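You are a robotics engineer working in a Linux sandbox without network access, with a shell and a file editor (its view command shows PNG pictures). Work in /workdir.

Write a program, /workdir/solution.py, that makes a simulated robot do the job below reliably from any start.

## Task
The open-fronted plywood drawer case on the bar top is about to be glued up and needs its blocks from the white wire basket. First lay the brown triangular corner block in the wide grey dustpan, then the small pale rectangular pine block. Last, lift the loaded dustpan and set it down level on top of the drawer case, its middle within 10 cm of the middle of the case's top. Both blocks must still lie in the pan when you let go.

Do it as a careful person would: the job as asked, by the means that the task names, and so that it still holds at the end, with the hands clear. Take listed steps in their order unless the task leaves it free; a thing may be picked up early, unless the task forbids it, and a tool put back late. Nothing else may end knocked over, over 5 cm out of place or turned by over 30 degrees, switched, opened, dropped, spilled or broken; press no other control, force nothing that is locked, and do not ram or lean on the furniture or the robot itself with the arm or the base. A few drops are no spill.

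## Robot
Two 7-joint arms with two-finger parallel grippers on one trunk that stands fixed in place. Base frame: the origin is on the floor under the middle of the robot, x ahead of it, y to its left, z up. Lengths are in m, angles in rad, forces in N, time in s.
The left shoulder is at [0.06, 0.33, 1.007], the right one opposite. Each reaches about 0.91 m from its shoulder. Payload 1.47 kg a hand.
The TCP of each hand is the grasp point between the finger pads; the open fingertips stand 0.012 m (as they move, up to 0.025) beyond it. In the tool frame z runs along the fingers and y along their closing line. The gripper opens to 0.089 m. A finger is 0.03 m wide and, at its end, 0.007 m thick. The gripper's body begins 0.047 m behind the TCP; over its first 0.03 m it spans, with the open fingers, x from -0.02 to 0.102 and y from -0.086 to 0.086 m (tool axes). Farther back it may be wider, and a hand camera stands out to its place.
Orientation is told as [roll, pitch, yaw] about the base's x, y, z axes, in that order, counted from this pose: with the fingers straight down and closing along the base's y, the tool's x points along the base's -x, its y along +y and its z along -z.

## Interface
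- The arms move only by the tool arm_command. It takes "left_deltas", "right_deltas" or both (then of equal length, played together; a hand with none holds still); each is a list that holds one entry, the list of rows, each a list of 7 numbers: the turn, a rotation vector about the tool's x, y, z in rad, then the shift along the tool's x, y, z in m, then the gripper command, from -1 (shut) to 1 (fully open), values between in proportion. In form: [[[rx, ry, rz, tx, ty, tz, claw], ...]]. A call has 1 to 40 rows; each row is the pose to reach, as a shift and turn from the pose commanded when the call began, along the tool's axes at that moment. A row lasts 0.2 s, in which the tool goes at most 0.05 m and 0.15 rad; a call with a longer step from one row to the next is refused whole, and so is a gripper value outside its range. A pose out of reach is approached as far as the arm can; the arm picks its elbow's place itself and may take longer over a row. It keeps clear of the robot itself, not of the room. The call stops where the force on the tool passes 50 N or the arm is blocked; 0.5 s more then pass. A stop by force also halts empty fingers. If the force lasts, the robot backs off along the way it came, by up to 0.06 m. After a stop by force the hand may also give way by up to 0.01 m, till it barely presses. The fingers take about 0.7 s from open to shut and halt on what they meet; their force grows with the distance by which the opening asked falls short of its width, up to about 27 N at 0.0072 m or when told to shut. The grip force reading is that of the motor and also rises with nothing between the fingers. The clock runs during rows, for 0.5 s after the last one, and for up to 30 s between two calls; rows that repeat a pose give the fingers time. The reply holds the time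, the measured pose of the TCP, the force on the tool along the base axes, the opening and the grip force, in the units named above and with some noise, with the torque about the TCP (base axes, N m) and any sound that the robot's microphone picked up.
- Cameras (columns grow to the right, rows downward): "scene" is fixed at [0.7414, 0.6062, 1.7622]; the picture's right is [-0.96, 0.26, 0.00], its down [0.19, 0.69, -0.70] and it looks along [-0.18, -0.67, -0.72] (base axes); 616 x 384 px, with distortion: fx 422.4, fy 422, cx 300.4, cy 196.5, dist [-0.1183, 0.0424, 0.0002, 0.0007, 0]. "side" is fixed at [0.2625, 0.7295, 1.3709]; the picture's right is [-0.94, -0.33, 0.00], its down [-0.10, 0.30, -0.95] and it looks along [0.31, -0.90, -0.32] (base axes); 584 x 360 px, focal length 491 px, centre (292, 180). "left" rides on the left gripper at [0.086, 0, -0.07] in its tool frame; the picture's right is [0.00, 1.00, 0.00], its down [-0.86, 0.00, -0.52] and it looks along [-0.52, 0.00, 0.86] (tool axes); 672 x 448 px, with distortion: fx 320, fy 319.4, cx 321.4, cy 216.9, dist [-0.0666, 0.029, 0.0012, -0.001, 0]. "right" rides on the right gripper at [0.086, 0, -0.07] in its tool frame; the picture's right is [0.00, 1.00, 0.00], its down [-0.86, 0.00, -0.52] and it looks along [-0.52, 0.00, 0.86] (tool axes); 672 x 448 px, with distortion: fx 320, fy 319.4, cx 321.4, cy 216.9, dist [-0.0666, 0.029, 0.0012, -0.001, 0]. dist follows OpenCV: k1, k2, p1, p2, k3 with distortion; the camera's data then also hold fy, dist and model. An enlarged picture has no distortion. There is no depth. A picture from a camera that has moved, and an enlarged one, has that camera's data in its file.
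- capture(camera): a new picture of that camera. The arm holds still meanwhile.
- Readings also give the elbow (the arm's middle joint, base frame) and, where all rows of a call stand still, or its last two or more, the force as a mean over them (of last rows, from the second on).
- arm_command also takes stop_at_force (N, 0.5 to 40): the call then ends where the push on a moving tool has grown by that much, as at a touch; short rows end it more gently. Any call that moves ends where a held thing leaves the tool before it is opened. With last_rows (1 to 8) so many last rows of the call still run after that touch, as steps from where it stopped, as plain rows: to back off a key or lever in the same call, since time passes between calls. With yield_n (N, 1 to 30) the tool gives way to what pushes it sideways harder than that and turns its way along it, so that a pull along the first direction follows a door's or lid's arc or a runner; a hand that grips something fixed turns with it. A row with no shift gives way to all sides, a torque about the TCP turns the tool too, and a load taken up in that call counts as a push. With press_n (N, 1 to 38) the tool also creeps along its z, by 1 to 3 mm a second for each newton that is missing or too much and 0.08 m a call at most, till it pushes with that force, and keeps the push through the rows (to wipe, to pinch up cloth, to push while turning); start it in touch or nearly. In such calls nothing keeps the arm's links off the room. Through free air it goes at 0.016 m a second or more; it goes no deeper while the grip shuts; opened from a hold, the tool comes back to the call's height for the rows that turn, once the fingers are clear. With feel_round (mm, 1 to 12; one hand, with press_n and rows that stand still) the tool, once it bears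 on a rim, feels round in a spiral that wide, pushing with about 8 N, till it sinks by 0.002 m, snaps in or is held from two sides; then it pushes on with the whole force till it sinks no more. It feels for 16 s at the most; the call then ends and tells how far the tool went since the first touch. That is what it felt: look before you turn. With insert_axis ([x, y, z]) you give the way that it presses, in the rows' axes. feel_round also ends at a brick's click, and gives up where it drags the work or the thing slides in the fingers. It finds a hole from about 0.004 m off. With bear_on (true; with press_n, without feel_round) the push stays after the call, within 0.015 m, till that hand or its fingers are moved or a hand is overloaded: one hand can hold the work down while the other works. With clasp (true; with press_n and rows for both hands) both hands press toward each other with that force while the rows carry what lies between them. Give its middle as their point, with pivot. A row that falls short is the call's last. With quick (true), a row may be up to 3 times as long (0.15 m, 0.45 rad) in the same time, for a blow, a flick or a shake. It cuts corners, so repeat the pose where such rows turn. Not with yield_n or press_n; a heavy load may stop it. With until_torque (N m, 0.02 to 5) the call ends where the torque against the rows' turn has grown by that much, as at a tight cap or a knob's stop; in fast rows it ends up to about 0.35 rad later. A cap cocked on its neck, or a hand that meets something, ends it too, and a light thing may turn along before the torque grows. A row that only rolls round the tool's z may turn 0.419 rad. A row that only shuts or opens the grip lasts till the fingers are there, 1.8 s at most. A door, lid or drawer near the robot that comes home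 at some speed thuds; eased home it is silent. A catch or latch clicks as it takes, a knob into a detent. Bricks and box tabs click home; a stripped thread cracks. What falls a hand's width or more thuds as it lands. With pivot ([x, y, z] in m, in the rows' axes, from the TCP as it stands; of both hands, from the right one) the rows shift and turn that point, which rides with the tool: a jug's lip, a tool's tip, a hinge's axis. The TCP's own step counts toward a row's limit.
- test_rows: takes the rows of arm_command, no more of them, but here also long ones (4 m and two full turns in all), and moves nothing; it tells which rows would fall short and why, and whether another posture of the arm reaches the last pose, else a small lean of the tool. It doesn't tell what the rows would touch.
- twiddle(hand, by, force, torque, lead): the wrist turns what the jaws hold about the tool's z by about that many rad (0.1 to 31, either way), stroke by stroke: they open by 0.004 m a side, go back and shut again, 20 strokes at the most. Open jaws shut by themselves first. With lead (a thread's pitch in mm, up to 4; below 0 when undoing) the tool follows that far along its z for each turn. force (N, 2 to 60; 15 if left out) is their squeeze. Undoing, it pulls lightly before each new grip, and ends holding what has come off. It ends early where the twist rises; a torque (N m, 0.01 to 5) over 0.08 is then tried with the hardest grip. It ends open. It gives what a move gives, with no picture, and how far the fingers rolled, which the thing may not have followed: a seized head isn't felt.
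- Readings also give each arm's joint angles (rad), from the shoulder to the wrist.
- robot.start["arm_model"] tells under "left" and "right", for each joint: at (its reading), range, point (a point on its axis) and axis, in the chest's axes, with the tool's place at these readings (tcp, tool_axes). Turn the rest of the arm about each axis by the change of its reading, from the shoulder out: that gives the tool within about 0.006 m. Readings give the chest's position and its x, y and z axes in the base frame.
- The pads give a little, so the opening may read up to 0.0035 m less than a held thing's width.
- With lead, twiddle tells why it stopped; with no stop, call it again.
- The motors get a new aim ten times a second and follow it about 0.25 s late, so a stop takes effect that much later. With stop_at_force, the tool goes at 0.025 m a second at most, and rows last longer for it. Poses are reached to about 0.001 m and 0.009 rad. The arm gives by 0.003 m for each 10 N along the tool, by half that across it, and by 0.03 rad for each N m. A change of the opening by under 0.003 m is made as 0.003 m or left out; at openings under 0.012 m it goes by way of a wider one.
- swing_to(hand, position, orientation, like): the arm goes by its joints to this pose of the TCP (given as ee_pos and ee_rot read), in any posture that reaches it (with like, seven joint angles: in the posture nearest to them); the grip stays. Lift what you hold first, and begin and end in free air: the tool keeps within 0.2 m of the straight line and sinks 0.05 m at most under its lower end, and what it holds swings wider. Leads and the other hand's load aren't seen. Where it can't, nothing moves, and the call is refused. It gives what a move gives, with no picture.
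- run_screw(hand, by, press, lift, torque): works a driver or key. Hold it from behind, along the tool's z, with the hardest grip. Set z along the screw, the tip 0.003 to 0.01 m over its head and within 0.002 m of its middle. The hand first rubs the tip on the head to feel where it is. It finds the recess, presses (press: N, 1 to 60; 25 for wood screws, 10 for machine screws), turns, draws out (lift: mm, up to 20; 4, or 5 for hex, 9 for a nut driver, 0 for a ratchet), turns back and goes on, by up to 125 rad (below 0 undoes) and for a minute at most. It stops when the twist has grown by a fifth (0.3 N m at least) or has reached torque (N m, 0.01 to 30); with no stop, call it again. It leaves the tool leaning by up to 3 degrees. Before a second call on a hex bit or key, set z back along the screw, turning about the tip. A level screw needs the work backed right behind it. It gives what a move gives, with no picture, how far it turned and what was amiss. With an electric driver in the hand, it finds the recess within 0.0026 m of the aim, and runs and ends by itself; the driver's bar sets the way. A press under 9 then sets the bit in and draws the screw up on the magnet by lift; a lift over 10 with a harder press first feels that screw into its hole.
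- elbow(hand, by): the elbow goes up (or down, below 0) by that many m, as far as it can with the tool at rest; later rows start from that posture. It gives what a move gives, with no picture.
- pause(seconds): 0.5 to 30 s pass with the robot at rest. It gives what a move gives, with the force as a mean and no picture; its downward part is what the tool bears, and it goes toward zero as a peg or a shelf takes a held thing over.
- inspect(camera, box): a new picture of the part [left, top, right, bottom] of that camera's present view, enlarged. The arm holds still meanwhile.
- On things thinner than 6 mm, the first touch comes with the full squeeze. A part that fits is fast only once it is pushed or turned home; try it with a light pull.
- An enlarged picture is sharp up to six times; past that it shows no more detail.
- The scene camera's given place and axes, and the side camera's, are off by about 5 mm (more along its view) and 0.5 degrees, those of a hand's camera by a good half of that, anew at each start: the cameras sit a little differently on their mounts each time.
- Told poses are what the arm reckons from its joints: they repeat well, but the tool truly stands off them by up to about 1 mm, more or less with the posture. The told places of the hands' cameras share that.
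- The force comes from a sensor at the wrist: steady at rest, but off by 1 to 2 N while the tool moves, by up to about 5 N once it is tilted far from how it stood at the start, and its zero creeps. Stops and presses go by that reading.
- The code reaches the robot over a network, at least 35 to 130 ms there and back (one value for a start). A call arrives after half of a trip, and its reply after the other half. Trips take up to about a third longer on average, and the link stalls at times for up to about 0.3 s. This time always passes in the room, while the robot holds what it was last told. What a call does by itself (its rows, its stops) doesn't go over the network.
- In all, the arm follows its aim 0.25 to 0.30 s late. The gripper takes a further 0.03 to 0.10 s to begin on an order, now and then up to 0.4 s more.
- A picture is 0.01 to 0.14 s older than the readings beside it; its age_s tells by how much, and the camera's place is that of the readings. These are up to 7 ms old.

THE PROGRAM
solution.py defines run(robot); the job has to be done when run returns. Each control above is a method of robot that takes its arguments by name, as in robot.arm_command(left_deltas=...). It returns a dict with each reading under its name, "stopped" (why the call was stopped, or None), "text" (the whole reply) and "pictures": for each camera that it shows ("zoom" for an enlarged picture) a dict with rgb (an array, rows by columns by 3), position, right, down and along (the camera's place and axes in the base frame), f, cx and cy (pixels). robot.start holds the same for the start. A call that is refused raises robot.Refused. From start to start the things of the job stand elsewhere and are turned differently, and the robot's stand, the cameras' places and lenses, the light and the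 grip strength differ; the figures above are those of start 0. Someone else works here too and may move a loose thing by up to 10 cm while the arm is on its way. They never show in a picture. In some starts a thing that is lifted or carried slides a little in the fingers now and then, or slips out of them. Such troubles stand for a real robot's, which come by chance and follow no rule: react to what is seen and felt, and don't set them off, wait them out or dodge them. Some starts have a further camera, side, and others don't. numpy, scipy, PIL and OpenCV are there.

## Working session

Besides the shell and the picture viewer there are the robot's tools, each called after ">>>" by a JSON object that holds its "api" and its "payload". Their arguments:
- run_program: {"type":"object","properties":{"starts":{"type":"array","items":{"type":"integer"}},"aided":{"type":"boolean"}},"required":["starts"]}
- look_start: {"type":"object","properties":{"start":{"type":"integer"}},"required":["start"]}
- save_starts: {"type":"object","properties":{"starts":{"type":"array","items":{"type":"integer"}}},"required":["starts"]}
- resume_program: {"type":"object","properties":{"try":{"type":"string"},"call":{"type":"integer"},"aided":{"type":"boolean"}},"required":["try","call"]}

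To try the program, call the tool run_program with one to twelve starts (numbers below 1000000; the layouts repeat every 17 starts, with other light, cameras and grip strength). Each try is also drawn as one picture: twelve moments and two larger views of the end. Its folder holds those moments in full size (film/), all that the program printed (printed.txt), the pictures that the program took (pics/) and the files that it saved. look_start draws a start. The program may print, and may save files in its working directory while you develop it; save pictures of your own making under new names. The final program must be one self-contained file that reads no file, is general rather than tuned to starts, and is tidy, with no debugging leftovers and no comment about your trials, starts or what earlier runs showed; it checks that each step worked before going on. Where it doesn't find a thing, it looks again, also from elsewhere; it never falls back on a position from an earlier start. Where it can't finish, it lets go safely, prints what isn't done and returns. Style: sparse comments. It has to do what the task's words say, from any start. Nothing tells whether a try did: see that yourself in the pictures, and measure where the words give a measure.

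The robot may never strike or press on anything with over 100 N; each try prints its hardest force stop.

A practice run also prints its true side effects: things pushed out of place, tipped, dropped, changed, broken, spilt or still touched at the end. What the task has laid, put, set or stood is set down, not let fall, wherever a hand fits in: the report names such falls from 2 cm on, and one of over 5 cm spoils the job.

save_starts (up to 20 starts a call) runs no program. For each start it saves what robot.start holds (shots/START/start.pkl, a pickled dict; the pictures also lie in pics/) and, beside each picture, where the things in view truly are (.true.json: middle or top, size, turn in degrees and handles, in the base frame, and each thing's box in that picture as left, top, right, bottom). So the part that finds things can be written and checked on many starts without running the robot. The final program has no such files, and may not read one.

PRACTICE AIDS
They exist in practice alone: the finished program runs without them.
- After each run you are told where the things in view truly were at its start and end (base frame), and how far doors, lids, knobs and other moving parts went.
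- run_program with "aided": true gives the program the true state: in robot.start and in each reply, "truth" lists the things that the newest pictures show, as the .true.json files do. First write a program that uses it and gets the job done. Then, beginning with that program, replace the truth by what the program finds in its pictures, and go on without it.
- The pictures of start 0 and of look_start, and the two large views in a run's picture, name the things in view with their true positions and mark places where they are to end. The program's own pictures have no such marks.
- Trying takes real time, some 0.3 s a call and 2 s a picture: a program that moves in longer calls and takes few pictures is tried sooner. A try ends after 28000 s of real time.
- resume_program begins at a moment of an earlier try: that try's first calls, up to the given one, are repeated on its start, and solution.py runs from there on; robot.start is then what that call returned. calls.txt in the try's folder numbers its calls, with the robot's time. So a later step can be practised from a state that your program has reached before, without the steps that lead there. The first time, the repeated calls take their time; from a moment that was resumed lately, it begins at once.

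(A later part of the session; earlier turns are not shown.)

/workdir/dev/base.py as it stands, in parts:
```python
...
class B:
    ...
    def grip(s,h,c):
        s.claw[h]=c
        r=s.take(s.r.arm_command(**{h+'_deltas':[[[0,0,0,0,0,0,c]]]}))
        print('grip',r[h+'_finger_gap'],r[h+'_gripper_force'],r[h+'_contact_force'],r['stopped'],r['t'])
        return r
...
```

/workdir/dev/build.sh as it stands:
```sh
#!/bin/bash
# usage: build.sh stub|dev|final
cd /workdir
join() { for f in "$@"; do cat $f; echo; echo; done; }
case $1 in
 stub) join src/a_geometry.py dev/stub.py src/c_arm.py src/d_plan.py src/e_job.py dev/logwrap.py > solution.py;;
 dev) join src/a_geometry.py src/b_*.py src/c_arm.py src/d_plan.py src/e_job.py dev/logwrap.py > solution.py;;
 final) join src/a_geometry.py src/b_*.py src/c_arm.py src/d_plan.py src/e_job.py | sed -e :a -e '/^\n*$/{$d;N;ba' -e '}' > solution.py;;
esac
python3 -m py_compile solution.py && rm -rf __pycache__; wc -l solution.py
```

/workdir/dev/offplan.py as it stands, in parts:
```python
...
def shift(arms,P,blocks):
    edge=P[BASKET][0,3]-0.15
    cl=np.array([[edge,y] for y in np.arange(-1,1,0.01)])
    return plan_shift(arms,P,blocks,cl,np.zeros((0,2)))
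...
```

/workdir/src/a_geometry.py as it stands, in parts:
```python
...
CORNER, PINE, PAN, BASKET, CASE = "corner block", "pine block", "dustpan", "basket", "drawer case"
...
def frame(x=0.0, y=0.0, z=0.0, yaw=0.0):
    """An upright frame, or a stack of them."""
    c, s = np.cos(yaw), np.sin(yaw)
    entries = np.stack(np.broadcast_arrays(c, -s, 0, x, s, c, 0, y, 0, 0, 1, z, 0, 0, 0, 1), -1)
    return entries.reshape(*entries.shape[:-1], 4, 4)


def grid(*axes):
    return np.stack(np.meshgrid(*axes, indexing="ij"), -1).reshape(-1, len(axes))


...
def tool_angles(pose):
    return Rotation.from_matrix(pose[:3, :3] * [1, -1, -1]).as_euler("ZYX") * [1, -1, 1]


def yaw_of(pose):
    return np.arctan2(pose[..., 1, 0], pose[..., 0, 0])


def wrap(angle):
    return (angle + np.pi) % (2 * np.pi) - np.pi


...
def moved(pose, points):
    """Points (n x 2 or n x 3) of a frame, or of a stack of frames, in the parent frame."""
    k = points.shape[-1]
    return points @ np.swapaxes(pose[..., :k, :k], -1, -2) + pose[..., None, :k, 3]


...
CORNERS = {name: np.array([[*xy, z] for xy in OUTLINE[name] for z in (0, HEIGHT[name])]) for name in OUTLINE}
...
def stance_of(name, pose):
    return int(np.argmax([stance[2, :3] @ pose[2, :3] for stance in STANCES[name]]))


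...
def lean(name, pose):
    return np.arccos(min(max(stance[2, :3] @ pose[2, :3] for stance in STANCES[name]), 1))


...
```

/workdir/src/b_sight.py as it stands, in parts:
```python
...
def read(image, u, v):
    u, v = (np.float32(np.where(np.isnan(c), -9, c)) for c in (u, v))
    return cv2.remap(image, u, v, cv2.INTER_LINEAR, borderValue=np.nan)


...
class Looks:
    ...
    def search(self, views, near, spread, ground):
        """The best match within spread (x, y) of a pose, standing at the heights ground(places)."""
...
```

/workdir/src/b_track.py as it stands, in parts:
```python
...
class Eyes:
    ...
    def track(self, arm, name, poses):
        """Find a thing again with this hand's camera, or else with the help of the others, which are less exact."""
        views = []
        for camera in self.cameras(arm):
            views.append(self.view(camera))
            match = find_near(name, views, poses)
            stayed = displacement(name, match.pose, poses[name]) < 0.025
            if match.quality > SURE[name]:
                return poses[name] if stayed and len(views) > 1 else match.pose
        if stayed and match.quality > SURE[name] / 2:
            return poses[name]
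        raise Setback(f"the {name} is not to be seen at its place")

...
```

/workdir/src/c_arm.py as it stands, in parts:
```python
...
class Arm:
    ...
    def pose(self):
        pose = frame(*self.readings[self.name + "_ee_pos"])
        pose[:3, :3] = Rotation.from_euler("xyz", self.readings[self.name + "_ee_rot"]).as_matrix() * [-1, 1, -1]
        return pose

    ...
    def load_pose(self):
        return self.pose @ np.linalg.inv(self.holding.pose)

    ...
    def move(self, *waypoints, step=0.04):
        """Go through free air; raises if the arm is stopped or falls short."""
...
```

```bash
cd /workdir; cat > dev/logwrap.py <<'E'
import pickle, time as _time, builtins
_run=run
_NAMES={'corner block':CORNER,'pine block':PINE,'dustpan':PAN,'freezer basket':BASKET,'plywood drawer case':CASE}
class _Log:
    def __init__(s,robot):
        s._r=robot; s.start=robot.start; s.Refused=robot.Refused; s.n=0; s.last={t['name']:t for t in robot.start.get('truth',[])}; s.now=dict(s.last); s.f=open('log.txt','w'); s.pic=None; s.k=0
    def say(s,line): s.f.write(line+'\n'); s.f.flush()
    def __getattr__(s,name):
        fn=getattr(s._r,name)
        def call(**k):
            try: r=fn(**k)
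            except s.Refused as e: s.say(f'REFUSED {name} {e}'); raise
            s.n+=1
            h='left' if 'left_deltas' in k else 'right' if 'right_deltas' in k else k.get('hand')
            line=f'{s.n} {name} {k.get("camera","")}'
            if name=='capture': s.pic=r['pictures'][k['camera']]
            if h:
                line+=f"{h} n{len(k.get(h+'_deltas',[[]])[0])} sf{k.get('stop_at_force')} t{r['t']} p{r[h+'_ee_pos']} r{np.round(np.degrees(r[h+'_ee_rot']))} q{np.round(r[h+'_joint angles'],1).tolist()} e{r[h+'_elbow'][2]:.2f} gap{r[h+'_finger_gap']} F{r[h+'_contact_force']} T{r[h+'_wrist_torque']} {(r['stopped'] or '')[:90]} {r.get('sound','')}"
                extra=[l for l in r['text'].split('\n') if not l.startswith(('t:','left_','right_','chest','truth','left joints','right joints','stopped in'))]
                if extra: line+=' |'+' '.join(extra)[:200]
            for t in r.get('truth',[]):
                o=s.last.get(t['name']); s.now[t['name']]=t
                if o and 'yaw' in t and (np.linalg.norm(np.subtract(o['centre'],t['centre']))>0.0015 or abs(o['yaw']-t['yaw'])>1 or abs(o.get('tilt',0)-t.get('tilt',0))>1):
                    line+=f"\n      ~ {t['name']} {t['centre']} yaw {t['yaw']} tilt {t.get('tilt')} z {t['foot_top_z']}"
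                    s.last[t['name']]=t
                if not o: s.last[t['name']]=t
            s.say(line)
            return r
        return call
def run(robot):
    L=_Log(robot); pr=builtins.print; G=globals()
    def p(*a,**k):
        pr(f'[{L.n}]',*a,**k); L.say('### '+' '.join(map(str,a)))
    G['print']=p
    view0=Eyes.view
    def view(self,camera,*a,**k):
        v=view0(self,camera,*a,**k); v.file=f'w{L.n:03d}_{camera}.pkl'; v.camera=camera
        pickle.dump(dict(picture=L.pic,hidden=np.packbits(v.hidden),position=v.position,colour=self.bar_colours[camera],mounts=dict(self.mounts)),open(v.file,'wb')); return v
    Eyes.view=view; depth=[0]
    def describe(name,pose):
        c=moved(pose,CORNERS[name].mean(0)[None])[0]; s=f'at {np.round(c,3).tolist()} yaw{np.degrees(yaw_of(pose)):.0f} st{stance_of(name,pose)} lean{np.degrees(lean(name,pose)):.0f}'
        t={_NAMES.get(k):v for k,v in L.now.items()}.get(name)
        if t and 'yaw' in t:
            if t.get('tilt',0)>3: return s+f" TRUE {t['centre']} tilt {t['tilt']}",None
            T=frame(*t['centre'][:2],t['foot_top_z'][0],np.radians(t['yaw'])); dy=np.degrees(wrap(yaw_of(pose)-yaw_of(T)))
            if LOOKS[name][0].period<4: dy=(dy+90)%180-90
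            e=(c-moved(T,CORNERS[name].mean(0)[None])[0])*1000
            return s+f' err {e[0]:+.0f},{e[1]:+.0f},{e[2]:+.0f} {dy:+.1f}deg',T
        return s,None
    def wrap_find(fname):
        f0=G[fname]
        def f(name,views,poses):
            depth[0]+=1; t=_time.process_time(); m=f0(name,views,poses); depth[0]-=1
            if not depth[0]:
                s,T=describe(name,m.pose); L.k+=1
                L.say(f"  ? {L.k} {fname} {name} v{len(views)} q{m.quality:.2f} s{m.seen:.2f} {s} {_time.process_time()-t:.1f}s")
                pickle.dump(dict(fn=fname,name=name,views=[v.file for v in views],poses=dict(poses),pose=m.pose,quality=m.quality,true=T),open(f'f{L.k:03d}.pkl','wb'))
            return m
        G[fname]=f
    wrap_find('find'); wrap_find('find_near')
    held0=Eyes.held_pan
    def held(self,arm):
        r=held0(self,arm); L.say(f'  ? held sag {arm.load_pose[2,3]-r[2,3]:.3f} '+describe(PAN,r)[0]); return r
    Eyes.held_pan=held
    for m in ('load','drag','carry'):
        def mk(m,f0):
            def f(self,plan,*a,**k):
                L.say(f"### {m} {plan.grip.name} {plan.arm.name} cost {plan.cost:.2f} grip {np.round(plan.grip.pose[:3,3],3)} {np.round(np.degrees(tool_angles(plan.grip.pose)))} open {plan.grip.opening:.3f} goal {np.round(plan.goal[:3,3],3)} {np.degrees(yaw_of(plan.goal)):.0f} {a} {k}")
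                if m=='drag' or k.get('onto_case') is False: pr(f'[{L.n}]',m,plan.grip.name)
                return f0(self,plan,*a,**k)
            return f
        setattr(Job,m,mk(m,getattr(Job,m)))
    _run(L)
E
python3 - <<'E'
p='/workdir/dev/offplan.py'; s=open(p).read()
s=s.replace("cl=np.array([[edge,y] for y in np.arange(-1,1,0.01)])","cl=grid(np.arange(0.1,edge+0.001,0.01),np.arange(-1,1,0.01))")
open(p,'w').write(s)
E
python3 dev/offplan.py | grep -A4 None; dev/build.sh dev
```

```text
== 0 None 0.3
  shift [ 0.523 -0.42 ] 74 right c0.60 grip [-0.068  0.     0.04 ] [ 0. 45.  0.] goal [ 0.54  -0.26   0.895] 89 1.23
   corn left c3.11 grip [-0.025 -0.025  0.026] [-45.  25.  -0.] goal [ 0.583 -0.19   0.898] 14
   pine left c2.56 grip [0.   0.   0.03] [ 0. 15.  0.] goal [ 0.481 -0.209  0.898] -61
   deli right c0.71 grip [-0.068  0.     0.04 ] [ 0. 45.  0.] goal [ 0.827 -0.103  1.035] 3
--
== 5 None 0.75
  shift [ 0.507 -0.092] -83 right c1.31 grip [-0.041 -0.029  0.033] [90. 10.  0.] goal [ 0.46  -0.052  0.895] -38 1.18
   corn left c0.99 grip [-0.025 -0.025  0.023] [135.  -5.  -0.] goal [ 0.464 -0.131  0.898] -143
   pine left c2.08 grip [-0.01  0.    0.03] [ 0. 10.  0.] goal [ 0.536 -0.036  0.898] -8
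   deli right c1.56 grip [-0.068  0.     0.04 ] [ 0. 45.  0.] goal [ 0.821 -0.076  1.035] -2
--
== 10 None 0.18
  shift [ 0.57  -0.378] 90 right c0.65 grip [-0.068  0.     0.04 ] [ 0. 45.  0.] goal [ 0.54  -0.258  0.895] 90 1.05
   corn left c3.07 grip [-0.025 -0.025  0.026] [-45.  25.  -0.] goal [ 0.582 -0.188  0.898] 15
   pine left c2.55 grip [0.   0.   0.03] [ 0. 15.  0.] goal [ 0.48  -0.208  0.898] -60
   deli right c0.81 grip [-0.068  0.     0.04 ] [ 0. 45.  0.] goal [ 0.864 -0.245  1.035] -12
--
== 14 None 0.19
  shift [ 0.533 -0.248] -65 right c0.57 grip [-0.068  0.     0.04 ] [ 0. 45.  0.] goal [ 0.48  -0.108  0.895] -5 1.43
   corn left c2.22 grip [-0.025 -0.025  0.024] [135. -10.   0.] goal [ 0.513 -0.069  0.898] 100
   pine left c3.11 grip [0.01  0.    0.031] [ 0. 20.  0.] goal [ 0.525 -0.172  0.898] -5
   deli right c0.15 grip [-0.068  0.     0.04 ] [ 0. 45.  0.] goal [ 0.848 -0.226  1.035] 5
1317 solution.py
```

>>> {"api": "run_program", "payload": {"starts": [34,36], "aided": true}}

```text
start 34: the program ran to its end; ended at 254 s after 131 calls; force stops 0; side effects: none; picture: runs/016_start34/film.png
truly, at the start (base frame, m): corner block middle [0.55, 0.09, 0.92], turned -90.0 degrees; dustpan middle [0.523, -0.42, 0.927], turned 74.0 degrees; pine block middle [0.55, 0.23, 0.91], turned 0.0 degrees; plywood drawer case middle [0.867, -0.101, 0.965], turned 93.0 degrees; freezer basket middle [0.55, 0.16, 0.98], turned 0.0 degrees; misplaced screw middle [0.883, -0.04, 1.035], slid to 0.016 (shut 0.0, open 0.016); heavy program button middle [0.4, -0.058, 0.815], slid to -0.0 (shut 0.0, open 0.002); normal program button middle [0.4, -0.082, 0.815], slid to -0.0 (shut 0.0, open 0.002); eco program button middle [0.4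, -0.105, 0.815], slid to -0.0 (shut 0.0, open 0.002); cancel button middle [0.4, -0.225, 0.815], slid to -0.0 (shut 0.0, open 0.002); glass program button middle [0.4, -0.129, 0.815], slid to -0.0 (shut 0.0, open 0.002); rinse program button middle [0.4, -0.176, 0.815], slid to -0.0 (shut 0.0, open 0.002); rapid program button middle [0.4, -0.152, 0.815], slid to -0.0 (shut 0.0, open 0.002); dishwasher start button middle [0.4, -0.32, 0.819], slid to -0.0 (shut 0.0, open 0.002); half driven screw middle [0.936, 0.094, 1.041], slid to 0.0097 (shut 0.0, open 0.016)
truly, at the end (base frame, m): corner block middle [0.908, -0.135, 1.059], turned -71.0 degrees; dustpan middle [0.835, -0.103, 1.068], turned 3.0 degrees; pine block middle [0.877, -0.033, 1.049], turned -144.0 degrees; plywood drawer case middle [0.867, -0.101, 0.965], turned 93.0 degrees; freezer basket middle [0.55, 0.16, 0.98], turned 0.0 degrees
truly, parts that move: misplaced screw slides from 0 (shut) to 16 (open) mm: 16 at the start, 16 to 16 on the way, 16 at the end; heavy program button slides from 0 (shut) to 2 (open) mm: -0 at the start, -0 to -0 on the way, -0 at the end; normal program button slides from 0 (shut) to 2 (open) mm: -0 at the start, -0 to -0 on the way, -0 at the end; eco program button slides from 0 (shut) to 2 (open) mm: -0 at the start, -0 to -0 on the way, -0 at the end; cancel button slides from 0 (shut) to 2 (open) mm: -0 at the start, -0 to -0 on the way, -0 at the end; glass program button slides from 0 (shut) to 2 (open) mm: -0 at the start, -0 to -0 on the way, -0 at the end; rinse program button slides from 0 (shut) to 2 (open) mm: -0 at the start, -0 to -0 on the way, -0 at the end; rapid program button slides from 0 (shut) to 2 (open) mm: -0 at the start, -0 to -0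 on the way, -0 at the end
[8] carry dustpan
[131] Done: both blocks lie in the pan, which stands on the middle of the case.

start 36: the program ran to its end; ended at 192 s after 106 calls; force stops 0; side effects: none; picture: runs/016_start36/film.png
truly, at the start (base frame, m): corner block middle [0.49, 0.189, 0.92], turned -91.0 degrees; dustpan middle [0.503, -0.13, 0.927], turned 94.0 degrees; pine block middle [0.485, 0.33, 0.91], turned 0.0 degrees; plywood drawer case middle [0.86, -0.108, 0.965], turned 76.0 degrees; freezer basket middle [0.485, 0.26, 0.98], turned 0.0 degrees; dishwasher start button middle [0.35, -0.22, 0.819], slid to -0.0 (shut 0.0, open 0.002)
truly, at the end (base frame, m): corner block middle [0.887, -0.048, 1.059], turned 12.0 degrees; dustpan middle [0.829, -0.104, 1.068], turned -4.0 degrees; pine block middle [0.878, -0.162, 1.049], turned -153.0 degrees; plywood drawer case middle [0.86, -0.108, 0.965], turned 76.0 degrees; freezer basket middle [0.485, 0.26, 0.98], turned 0.0 degrees
truly, parts that move: dishwasher start button slides from 0 (shut) to 2 (open) mm: -0 at the start, -0 to -0 on the way, -0 at the end; tape hook slides from 0 (shut) to 600 (open) mm: -0 at the start, -0 to -0 on the way, -0 at the end; tape measure lock slides from 0 (shut) to 13 (open) mm: 0 at the start, 0 to 0 on the way, 0 at the end; started nail slides from 0 (shut) to 20 (open) mm: 20 at the start, 20 to 20 on the way, 20 at the end; dishwasher door turns from 0 (shut) to 88 (open) degrees: 0 at the start, 0 to 0 on the way, 0 at the end; short bar clamp trigger turns from 0 (shut) to 24 (open) degrees: -0 at the start, -0 to -0 on the way, -0 at the end; short bar clamp release button slides from 0 (shut) to 3 (open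) mm: -0 at the start, -0 to -0 on the way, -0 at the end; short bar clamp jaw slides from 0 (shut) to 167 (open) mm: 15 at the start, 15 to 15 on the way, 15 at the end
[106] Done: both blocks lie in the pan, which stands on the middle of the case.
```

```bash
cd /workdir; grep -E '^  \?|^###|REFUSED' runs/016_start34/log.txt | sed 's/ at \[[^]]*\]//; s/ st0 lean0//' | cut -c1-170;  grep -E '^  \?|^###|REFUSED' runs/016_start36/log.txt | sed 's/ at \[[^]]*\]//; s/ st0 lean0//' | cut -c1-170
```

```text
  ? 1 find drawer case v4 q0.43 s3.57 yaw93 err +1,-0,-0 +0.2deg 1.1s
  ? 2 find basket v4 q0.65 s2.98 yaw0 err +3,-1,+0 +0.3deg 2.2s
  ? 3 find dustpan v4 q0.53 s3.01 yaw73 err +1,+1,+0 -0.5deg 2.7s
  ? 4 find corner block v4 q0.46 s3.46 yaw-91 err +1,-2,+0 -1.4deg 3.8s
  ? 5 find pine block v4 q0.39 s4.20 yaw-0 err -0,-2,+0 -0.2deg 4.0s
### carry dustpan right cost 0.59 grip [-0.068  0.     0.04 ] [ 0. 45.  0.] open 0.040 goal [ 0.52  -0.259  0.895] 88 () {'onto_case': False}
  ? 6 find_near dustpan v1 q0.57 s0.93 yaw73 err -1,-0,+0 -0.8deg 0.2s
  ? 7 find_near dustpan v1 q0.21 s0.38 yaw73 err -0,-4,+0 -1.1deg 0.3s
  ? 8 find_near dustpan v2 q0.44 s1.27 yaw74 err -0,+6,+0 -0.3deg 0.4s
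  ? held sag 0.000 yaw73 err -2,-6,+2 +0.1deg
  ? 9 find drawer case v4 q0.42 s3.60 yaw93 err +2,-0,-0 +0.2deg 0.4s
  ? 10 find basket v4 q0.63 s2.98 yaw0 err +4,-1,+0 +0.1deg 2.6s
  ? 11 find dustpan v4 q0.50 s3.45 yaw88 err +2,+0,+0 -0.5deg 0.6s
  ? 12 find corner block v4 q0.44 s3.48 yaw-92 err +1,-2,+0 -1.7deg 4.1s
  ? 13 find pine block v4 q0.40 s4.20 yaw-0 err -0,-2,+0 -0.4deg 4.7s
### load corner block left cost 3.34 grip [-0.025 -0.025  0.026] [-45.  25.  -0.] open 0.089 goal [ 0.565 -0.184  0.898] 13 (-1,) {}
  ? 14 find_near corner block v1 q0.67 s0.98 yaw-90 err -1,-0,+0 -0.0deg 0.1s
  ? 15 find_near corner block v1 q0.68 s1.00 yaw-90 err -2,-1,+0 -0.1deg 0.1s
  ? 16 find_near dustpan v1 q0.34 s0.34 yaw88 err +1,-2,+0 -0.7deg 0.2s
  ? 17 find_near dustpan v1 q0.39 s0.43 yaw88 err +3,-1,+0 -1.2deg 0.3s
  ? 18 find drawer case v4 q0.43 s3.60 yaw93 err +1,+0,-0 +0.2deg 0.4s
  ? 19 find basket v4 q0.65 s2.98 yaw0 err +2,-1,+0 +0.4deg 2.5s
  ? 20 find dustpan v4 q0.51 s3.45 yaw88 err +2,-0,+0 -0.6deg 0.6s
  ? 21 find corner block v4 q0.53 s4.18 yaw12 err +2,-1,-0 -0.7deg 0.3s
  ? 22 find pine block v4 q0.41 s4.20 yaw-0 err -0,-2,+0 -0.1deg 4.8s
### load pine block left cost 2.68 grip [0.   0.   0.03] [ 0. 15.  0.] open 0.057 goal [ 0.463 -0.201  0.898] -62 (0,) {}
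  ? 23 find_near pine block v1 q0.57 s0.99 yaw-0 err +1,-0,+0 -0.1deg 0.2s
  ? 24 find_near pine block v1 q0.58 s0.96 yaw1 err +1,-0,+0 +0.6deg 0.2s
  ? 25 find_near dustpan v1 q0.59 s0.57 yaw89 err -0,-2,+0 -0.4deg 0.2s
  ? 26 find_near dustpan v1 q0.37 s0.33 yaw89 err -1,-3,-0 -0.4deg 0.3s
  ? 27 find drawer case v4 q0.44 s3.60 yaw93 err +1,-0,-0 +0.3deg 0.5s
  ? 28 find basket v4 q0.66 s2.99 yaw-0 err +4,-1,+0 -0.3deg 2.7s
  ? 29 find dustpan v4 q0.50 s3.44 yaw88 err +2,+0,-0 -0.5deg 0.7s
  ? 30 find corner block v4 q0.54 s4.18 yaw12 err +2,-1,-0 -0.7deg 0.3s
  ? 31 find pine block v4 q0.65 s3.92 yaw-61 err +2,-0,-0 +0.4deg 0.4s
### carry dustpan right cost 0.69 grip [-0.068  0.     0.04 ] [ 0. 45.  0.] open 0.040 goal [ 0.828 -0.104  1.035] 3 () {'onto_case': True}
  ? 32 find_near dustpan v1 q0.55 s0.93 yaw88 err -1,-0,-0 -0.7deg 0.2s
  ? 33 find_near dustpan v1 q0.23 s0.40 yaw88 err +1,-19,+0 -1.1deg 0.2s
  ? 34 find_near dustpan v2 q0.49 s1.29 yaw88 err -0,+1,-0 -0.8deg 0.3s
  ? held sag 0.000 yaw88 err -1,-6,+5 +0.4deg
  ? 35 find_near drawer case v1 q-0.00 s0.08 yaw93 err -5,+3,-0 +0.5deg 0.1s
  ? 36 find_near drawer case v2 q0.41 s1.12 yaw92 err -1,+4,-0 -0.7deg 0.2s
  ? 37 find drawer case v4 q0.42 s3.25 yaw93 err +2,+0,-0 +0.2deg 0.4s
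  ? 38 find basket v4 q0.69 s3.01 yaw-0 err +4,-1,+0 -0.3deg 0.4s
  ? 39 find dustpan v4 q0.40 s1.77 yaw4 err +1,-1,-0 +0.6deg 3.4s
  ? 40 find corner block v4 q0.53 s2.12 yaw-72 err +4,-1,-1 -1.1deg 0.3s
  ? 41 find pine block v4 q0.56 s1.87 yaw-145 err +4,-0,-1 -0.7deg 0.4s
### Done: both blocks lie in the pan, which stands on the middle of the case.
  ? 1 find drawer case v4 q0.46 s3.82 yaw76 err +3,+1,-0 -0.0deg 1.2s
  ? 2 find basket v4 q0.80 s2.70 yaw0 err +3,+1,+0 +0.1deg 2.2s
  ? 3 find dustpan v4 q0.50 s2.92 yaw94 err +3,+2,+0 -0.3deg 2.9s
  ? 4 find corner block v4 q0.51 s4.07 yaw-91 err +3,-1,+0 +0.2deg 3.9s
  ? 5 find pine block v4 q0.36 s2.37 yaw-0 err +3,-0,+0 -0.2deg 4.2s
### load corner block left cost 1.04 grip [-0.025 -0.025  0.023] [135.  -5.  -0.] open 0.089 goal [ 0.442 -0.081  0.898] 109 (1,) {}
  ? 6 find_near corner block v1 q0.68 s0.98 yaw-91 err +2,+3,+0 -0.3deg 0.1s
  ? 7 find_near corner block v1 q0.68 s0.91 yaw-91 err +2,+2,+0 -0.1deg 0.1s
  ? 8 find_near dustpan v1 q0.22 s0.22 yaw94 err -2,-2,+0 -0.0deg 0.2s
  ? 9 find_near dustpan v2 q0.47 s0.99 yaw93 err +2,+1,+0 -0.7deg 0.3s
  ? 10 find_near dustpan v1 q0.14 s0.19 yaw94 err -2,-1,+0 -0.1deg 0.3s
  ? 11 find_near dustpan v2 q0.43 s0.79 yaw94 err +1,+1,+0 -0.0deg 0.4s
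  ? 12 find drawer case v4 q0.48 s3.81 yaw76 err +2,+2,-0 +0.0deg 0.4s
  ? 13 find basket v4 q0.83 s2.67 yaw0 err +3,+1,+0 +0.1deg 0.4s
  ? 14 find dustpan v4 q0.51 s3.00 yaw94 err +3,+2,+0 -0.1deg 0.7s
  ? 15 find corner block v4 q0.65 s2.83 yaw108 err +3,+2,+0 +0.4deg 0.4s
  ? 16 find pine block v4 q0.38 s2.40 yaw-0 err +2,-0,+0 -0.3deg 4.7s
### load pine block left cost 2.27 grip [0.   0.   0.03] [ 0. 15.  0.] open 0.057 goal [ 0.562 -0.074  0.898] -56 (0,) {}
  ? 17 find_near pine block v1 q0.44 s0.99 yaw0 err +2,+1,+0 +0.2deg 0.1s
  ? 18 find_near pine block v1 q0.52 s0.96 yaw0 err +2,+0,+0 +0.2deg 0.1s
  ? 19 find_near dustpan v1 q0.33 s0.49 yaw93 err +4,+1,+0 -1.4deg 0.2s
  ? 20 find_near dustpan v1 q0.21 s0.33 yaw95 err +1,-3,-0 +0.9deg 0.3s
  ? 21 find_near dustpan v2 q0.40 s1.06 yaw93 err +4,+1,-0 -0.9deg 0.4s
  ? 22 find drawer case v4 q0.46 s3.82 yaw76 err +3,+1,-0 +0.1deg 0.4s
  ? 23 find basket v4 q0.82 s2.64 yaw0 err +3,+1,+0 +0.1deg 0.4s
  ? 24 find dustpan v4 q0.50 s2.96 yaw94 err +3,+1,-0 -0.1deg 0.7s
  ? 25 find corner block v4 q0.65 s2.83 yaw108 err +4,+2,-0 +0.2deg 0.4s
  ? 26 find pine block v4 q0.60 s3.26 yaw-57 err +3,-1,-0 +1.0deg 0.4s
### carry dustpan right cost 1.05 grip [-0.068  0.     0.04 ] [ 0. 45.  0.] open 0.040 goal [ 0.823 -0.104  1.035] -4 () {'onto_case': True}
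  ? 27 find_near dustpan v1 q0.60 s0.94 yaw94 err -2,+1,-0 -0.3deg 0.2s
  ? 28 find_near dustpan v1 q0.21 s0.40 yaw93 err +0,+0,-0 -0.8deg 0.2s
  ? 29 find_near dustpan v2 q0.43 s1.36 yaw93 err +1,+0,-0 -0.8deg 0.4s
  ? held sag 0.000 yaw94 st0 lean1 err +1,-6,+4 -0.3deg
  ? 30 find_near drawer case v1 q0.01 s0.07 yaw76 err -6,+5,-0 +0.3deg 0.1s
  ? 31 find_near drawer case v2 q0.47 s1.11 yaw77 err +3,+3,-0 +0.6deg 0.2s
  ? 32 find drawer case v4 q0.44 s3.53 yaw76 err +3,+1,-0 +0.0deg 0.4s
  ? 33 find basket v4 q0.84 s2.68 yaw0 err +3,+1,+0 +0.2deg 0.5s
  ? 34 find dustpan v4 q0.46 s1.72 yaw-4 err +3,-1,+0 -0.2deg 0.7s
  ? 35 find corner block v4 q0.48 s2.00 yaw12 err +4,+3,-1 -0.3deg 4.4s
  ? 36 find pine block v4 q0.57 s1.90 yaw-153 err +4,-0,-1 +0.0deg 0.4s
### Done: both blocks lie in the pan, which stands on the middle of the case.
```

View /workdir/runs/016_start34/film.png

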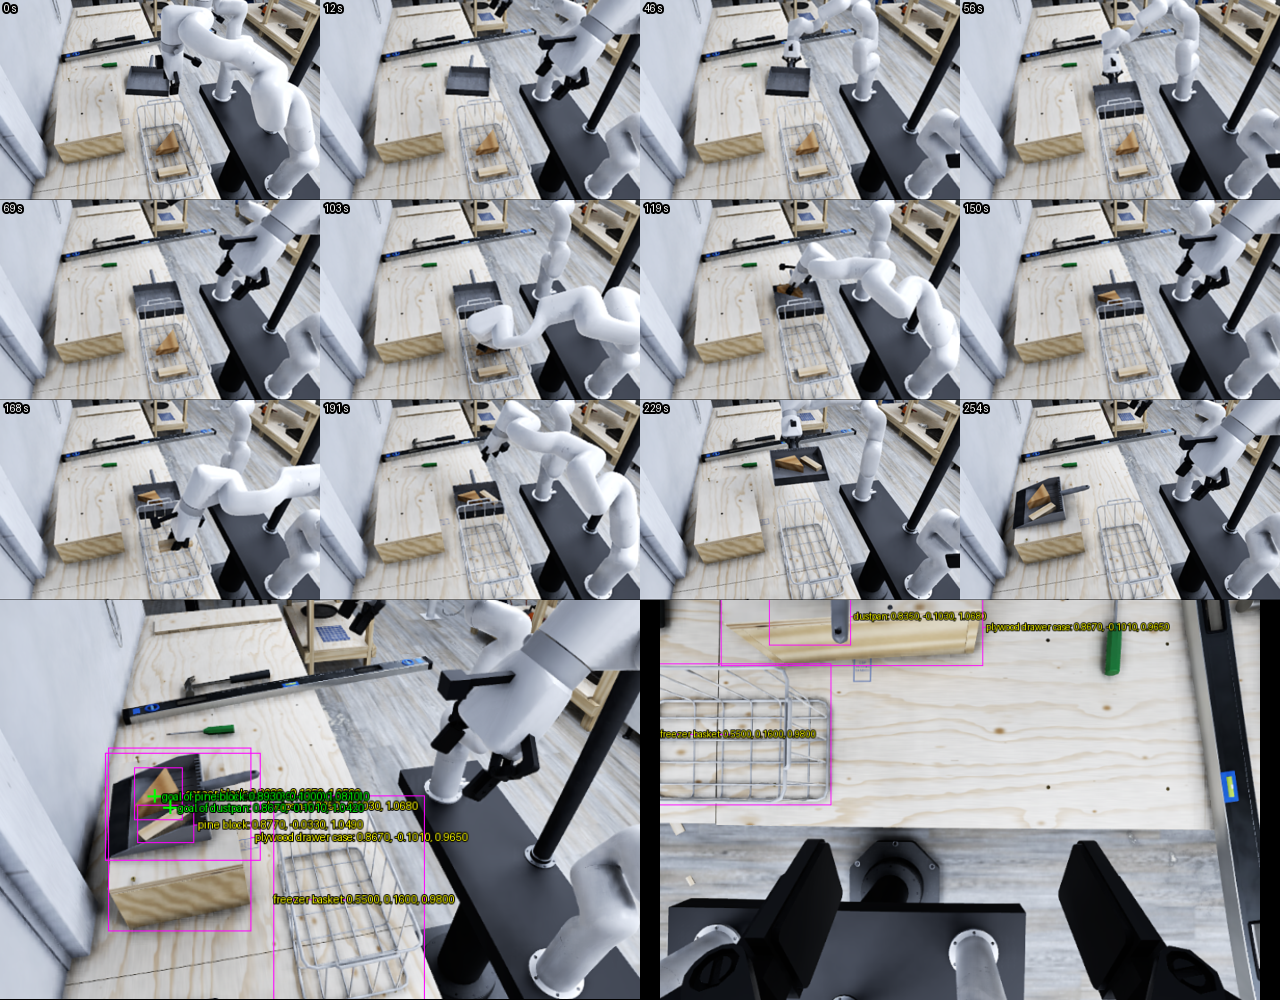

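```bash
cd /workdir; python3 - <<'E'
p='src/b_track.py'; s=open(p).read()
s=s.replace('''        """Find a thing again with this hand's camera, or else with the help of the others, which are less exact."""''','''        """Find a thing again. A full view from this hand corrects its pose; other views only tell of a move."""''')
s=s.replace('''                return poses[name] if stayed and len(views) > 1 else match.pose''','''                exact = len(views) == 1 and match.seen > 0.7
                return match.pose if exact or not stayed else poses[name]''')
open(p,'w').write(s)
E
cat > dev/q.sh <<'E'
#!/bin/bash
# q.sh run [all] : events, and matches that are weak or off
for r in /workdir/runs/$1; do echo "== $(basename $r)"
python3 - $r/log.txt ${2:-few} <<'P'
import sys,re
S={'drawer case':.25,'basket':.45,'dustpan':.3,'corner block':.35,'pine block':.28}; n=0
for l in open(sys.argv[1]):
    l=l.rstrip()
    if l[:1].isdigit(): n=l.split()[0]
    m=re.match(r'  \? \d+ (\w+) (.*) v(\d) q(\S+) s(\S+)',l)
    if m:
        e=re.search(r'err (\S+),(\S+),(\S+) (\S+)deg',l); q=float(m[4]); sure=S[m[2]]
        off=e and (max(abs(float(e[i])) for i in (1,2,3))>6 or abs(float(e[4]))>3)
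        odd='TRUE' in l or 'st0 lean0' not in l
        weak=q<sure*1.15 and (m[1]=='find' or m[3]!='1' or 'block' in m[2])
        if sys.argv[2]=='all' or (off and q>sure) or odd or weak: print(n,l[:150].replace(' st0 lean0',''))
    elif l.startswith('###') or 'REFUSED' in l: print(n,re.sub(r' +',' ',l)[:150])
    elif l.startswith('  ? held') and 'sag 0.000' not in l: print(n,l[:150])
    elif 'thud' in l: print(n,'THUD')
P
done
E
chmod +x dev/q.sh; dev/build.sh dev
```

```text
1318 solution.py
```

>>> {"api": "run_program", "payload": {"starts": [30,31,26,18], "aided": true}}

```text
start 30: the program ran to its end; ended at 300 s after 173 calls; force stops 0; side effects: none; picture: runs/017_start30/film.png
truly, at the start (base frame, m): corner block middle [0.55, 0.14, 0.92], turned -90.0 degrees; dustpan middle [0.498, -0.305, 0.927], turned 94.0 degrees; pine block middle [0.55, 0.28, 0.91], turned 0.0 degrees; plywood drawer case middle [0.896, -0.217, 0.965], turned -108.0 degrees; freezer basket middle [0.55, 0.21, 0.98], turned 0.0 degrees; cancel button middle [0.4, -0.175, 0.815], slid to -0.0 (shut 0.0, open 0.002)
truly, at the end (base frame, m): corner block middle [0.897, -0.251, 1.059], turned 159.0 degrees; dustpan middle [0.864, -0.207, 1.068], turned -8.0 degrees; pine block middle [0.931, -0.154, 1.049], turned -172.0 degrees; plywood drawer case middle [0.896, -0.217, 0.965], turned -108.0 degrees; freezer basket middle [0.55, 0.21, 0.98], turned 0.0 degrees
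truly, parts that move: cancel button slides from 0 (shut) to 2 (open) mm: -0 at the start, -0 to -0 on the way, -0 at the end; tape hook slides from 0 (shut) to 600 (open) mm: -0 at the start, -0 to -0 on the way, -0 at the end; tape measure lock slides from 0 (shut) to 13 (open) mm: 0 at the start, 0 to 0 on the way, 0 at the end; short bar clamp trigger turns from 0 (shut) to 24 (open) degrees: -0 at the start, -0 to -0 on the way, -0 at the end; half driven screw slides from 0 (shut) to 16 (open) mm: 9.7 at the start, 9.7 to 9.7 on the way, 9.7 at the end; started screw slides from 0 (shut) to 16 (open) mm: 0.1 at the start, 0.1 to 0.1 on the way, 0.1 at the end; short bar clamp release button slides from 0 (shut) to 3 (open) mm: -0 at the start, -0 to -0 on the way, -0 at the end; short bar clamp jaw slides from 0 (shut) to 167 (open) mm: 15 at the start, 15 to 15 on the way, 15 at the end
[22] Setback: the corner block has moved.
[173] Done: both blocks lie in the pan, which stands on the middle of the case.

start 31: the program ran to its end; ended at 245 s after 130 calls; force stops 0; side effects: none; picture: runs/017_start31/film.png
truly, at the start (base frame, m): corner block middle [0.55, 0.19, 0.92], turned -90.0 degrees; dustpan middle [0.533, -0.248, 0.927], turned -65.0 degrees; pine block middle [0.55, 0.33, 0.91], turned 0.0 degrees; plywood drawer case middle [0.888, -0.223, 0.965], turned 95.0 degrees; dishwasher start button middle [0.4, -0.22, 0.819], slid to -0.0 (shut 0.0, open 0.002); freezer basket middle [0.55, 0.26, 0.98], turned 0.0 degrees; cancel button middle [0.4, -0.125, 0.815], slid to -0.0 (shut 0.0, open 0.002)
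truly, at the end (base frame, m): corner block middle [0.865, -0.237, 1.059], turned -60.0 degrees; dustpan middle [0.869, -0.185, 1.068], turned -75.0 degrees; pine block middle [0.93, -0.218, 1.049], turned -75.0 degrees; plywood drawer case middle [0.888, -0.223, 0.965], turned 95.0 degrees; freezer basket middle [0.55, 0.26, 0.98], turned 0.0 degrees
truly, parts that move: dishwasher start button slides from 0 (shut) to 2 (open) mm: -0 at the start, -0 to -0 on the way, -0 at the end; cancel button slides from 0 (shut) to 2 (open) mm: -0 at the start, -0 to -0 on the way, -0 at the end; started nail slides from 0 (shut) to 20 (open) mm: 20 at the start, 20 to 20 on the way, 20 at the end; dishwasher door turns from 0 (shut) to 88 (open) degrees: 0 at the start, 0 to 0 on the way, 0 at the end; tape hook slides from 0 (shut) to 600 (open) mm: -0 at the start, -0 to -0 on the way, -0 at the end; tape measure lock slides from 0 (shut) to 13 (open) mm: 0 at the start, 0 to 0 on the way, 0 at the end; short bar clamp trigger turns from 0 (shut) to 24 (open) degrees: -0 at the start, -0 to -0 on the way, -0 at the end; short bar clamp release button slides from 0 (shut) to 3 (open) mm: -0 at the start, -0 to -0 on the way, -0 at the end
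[8] carry dustpan
[130] Done: both blocks lie in the pan, which stands on the middle of the case.

start 26: the program ran to its end; ended at 569 s after 281 calls; force stops 0; side effects: none; picture: runs/017_start26/film.png
truly, at the start (base frame, m): corner block middle [0.55, 0.14, 0.92], turned -90.0 degrees; dustpan middle [0.55, -0.211, 0.927], turned -174.0 degrees; pine block middle [0.55, 0.28, 0.91], turned 0.0 degrees; plywood drawer case middle [0.885, -0.18, 0.965], turned -88.0 degrees; dishwasher start button middle [0.4, -0.27, 0.819], slid to -0.0 (shut 0.0, open 0.002); rinse program button middle [0.4, -0.126, 0.815], slid to -0.0 (shut 0.0, open 0.002); freezer basket middle [0.55, 0.21, 0.98], turned 0.0 degrees
truly, at the end (base frame, m): corner block middle [0.838, -0.155, 1.059], turned -87.0 degrees; dustpan middle [0.873, -0.216, 1.068], turned 92.0 degrees; pine block middle [0.91, -0.183, 1.049], turned -162.0 degrees; plywood drawer case middle [0.885, -0.18, 0.965], turned -88.0 degrees; freezer basket middle [0.55, 0.21, 0.98], turned 0.0 degrees
truly, parts that move: dishwasher start button slides from 0 (shut) to 2 (open) mm: -0 at the start, -0 to -0 on the way, -0 at the end; rinse program button slides from 0 (shut) to 2 (open) mm: -0 at the start, -0 to -0 on the way, -0 at the end; tape hook slides from 0 (shut) to 600 (open) mm: -0 at the start, -0 to -0 on the way, -0 at the end; tape measure lock slides from 0 (shut) to 13 (open) mm: 0 at the start, 0 to 0 on the way, 0 at the end; short bar clamp trigger turns from 0 (shut) to 24 (open) degrees: -0 at the start, -0 to -0 on the way, -0 at the end; started screw slides from 0 (shut) to 16 (open) mm: 0.1 at the start, 0.1 to 0.1 on the way, 0.1 at the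 end; dishwasher door turns from 0 (shut) to 88 (open) degrees: 0 at the start, 0 to 0 on the way, 0 at the end; short bar clamp release button slides from 0 (shut) to 3 (open) mm: -0 at the start, -0 to -0 on the way, -0 at the end
[15] Setback: the corner block has moved.
[24] drag corner block
[44] drag corner block
[64] drag corner block
[84] drag corner block
[104] drag corner block
[124] drag corner block
[144] drag corner block
[239] Setback: the right hand met something on its way.
[281] Done: both blocks lie in the pan, which stands on the middle of the case.

start 18: the program ran to its end; ended at 253 s after 133 calls; force stops 0; side effects: none; picture: runs/017_start18/film.png
truly, at the start (base frame, m): corner block middle [0.4, -0.06, 0.92], turned -90.0 degrees; dustpan middle [0.417, -0.456, 0.927], turned -80.0 degrees; pine block middle [0.4, 0.08, 0.91], turned 0.0 degrees; plywood drawer case middle [0.815, -0.454, 0.965], turned -93.0 degrees; freezer basket middle [0.4, 0.01, 0.98], turned 0.0 degrees; tape hook middle [0.433, 0.238, 0.917], slid to -0.0 (shut 0.0, open 0.6); tape measure lock middle [0.48, 0.234, 0.917], slid to 0.0 (shut 0.0, open 0.013); heavy program button middle [0.25, -0.208, 0.815], slid to -0.0 (shut 0.0, open 0.002); normal program button middle [0.25, -0.232, 0.815], slid to -0.0 (shut 0.0, open 0.002); eco program button middle [0.25, -0.255, 0.815], slid to -0.0 (shut 0.0, open 0.002); tape measure middle [0.468, 0.281, 0.917], turned -90.0 degrees
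truly, at the end (base frame, m): corner block middle [0.76, -0.431, 1.059], turned 103.0 degrees; dustpan middle [0.816, -0.486, 1.068], turned 88.0 degrees; pine block middle [0.869, -0.433, 1.049], turned -92.0 degrees; plywood drawer case middle [0.815, -0.454, 0.965], turned -93.0 degrees; started screw middle [0.743, -0.259, 1.051], slid to 0.0001 (shut 0.0, open 0.016); tape hook middle [0.433, 0.238, 0.917], slid to -0.0 (shut 0.0, open 0.6); tape measure middle [0.468, 0.281, 0.917], turned -90.0 degrees; tape measure lock middle [0.48, 0.234, 0.917], slid to 0.0 (shut 0.0, open 0.013)
truly, parts that move: tape hook slides from 0 (shut) to 600 (open) mm: -0 at the start, -0 to -0 on the way, -0 at the end; tape measure lock slides from 0 (shut) to 13 (open) mm: 0 at the start, 0 to 0 on the way, 0 at the end; heavy program button slides from 0 (shut) to 2 (open) mm: -0 at the start, -0 to -0 on the way, -0 at the end; normal program button slides from 0 (shut) to 2 (open) mm: -0 at the start, -0 to -0 on the way, -0 at the end; eco program button slides from 0 (shut) to 2 (open) mm: -0 at the start, -0 to -0 on the way, -0 at the end; started screw slides from 0 (shut) to 16 (open) mm: 0.1 at the start, 0.1 to 0.1 on the way, 0.1 at the end; half driven screw slides from 0 (shut) to 16 (open) mm: 9.7 at the start, 9.7 to 9.7 on the way, 9.7 at the end; misplaced screw slides from 0 (shut) to 16 (open) mm: 16 at the start, 16 to 16 on the way, 16 at the end
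[8] carry dustpan
[133] Done: both blocks lie in the pan, which stands on the middle of the case.
```

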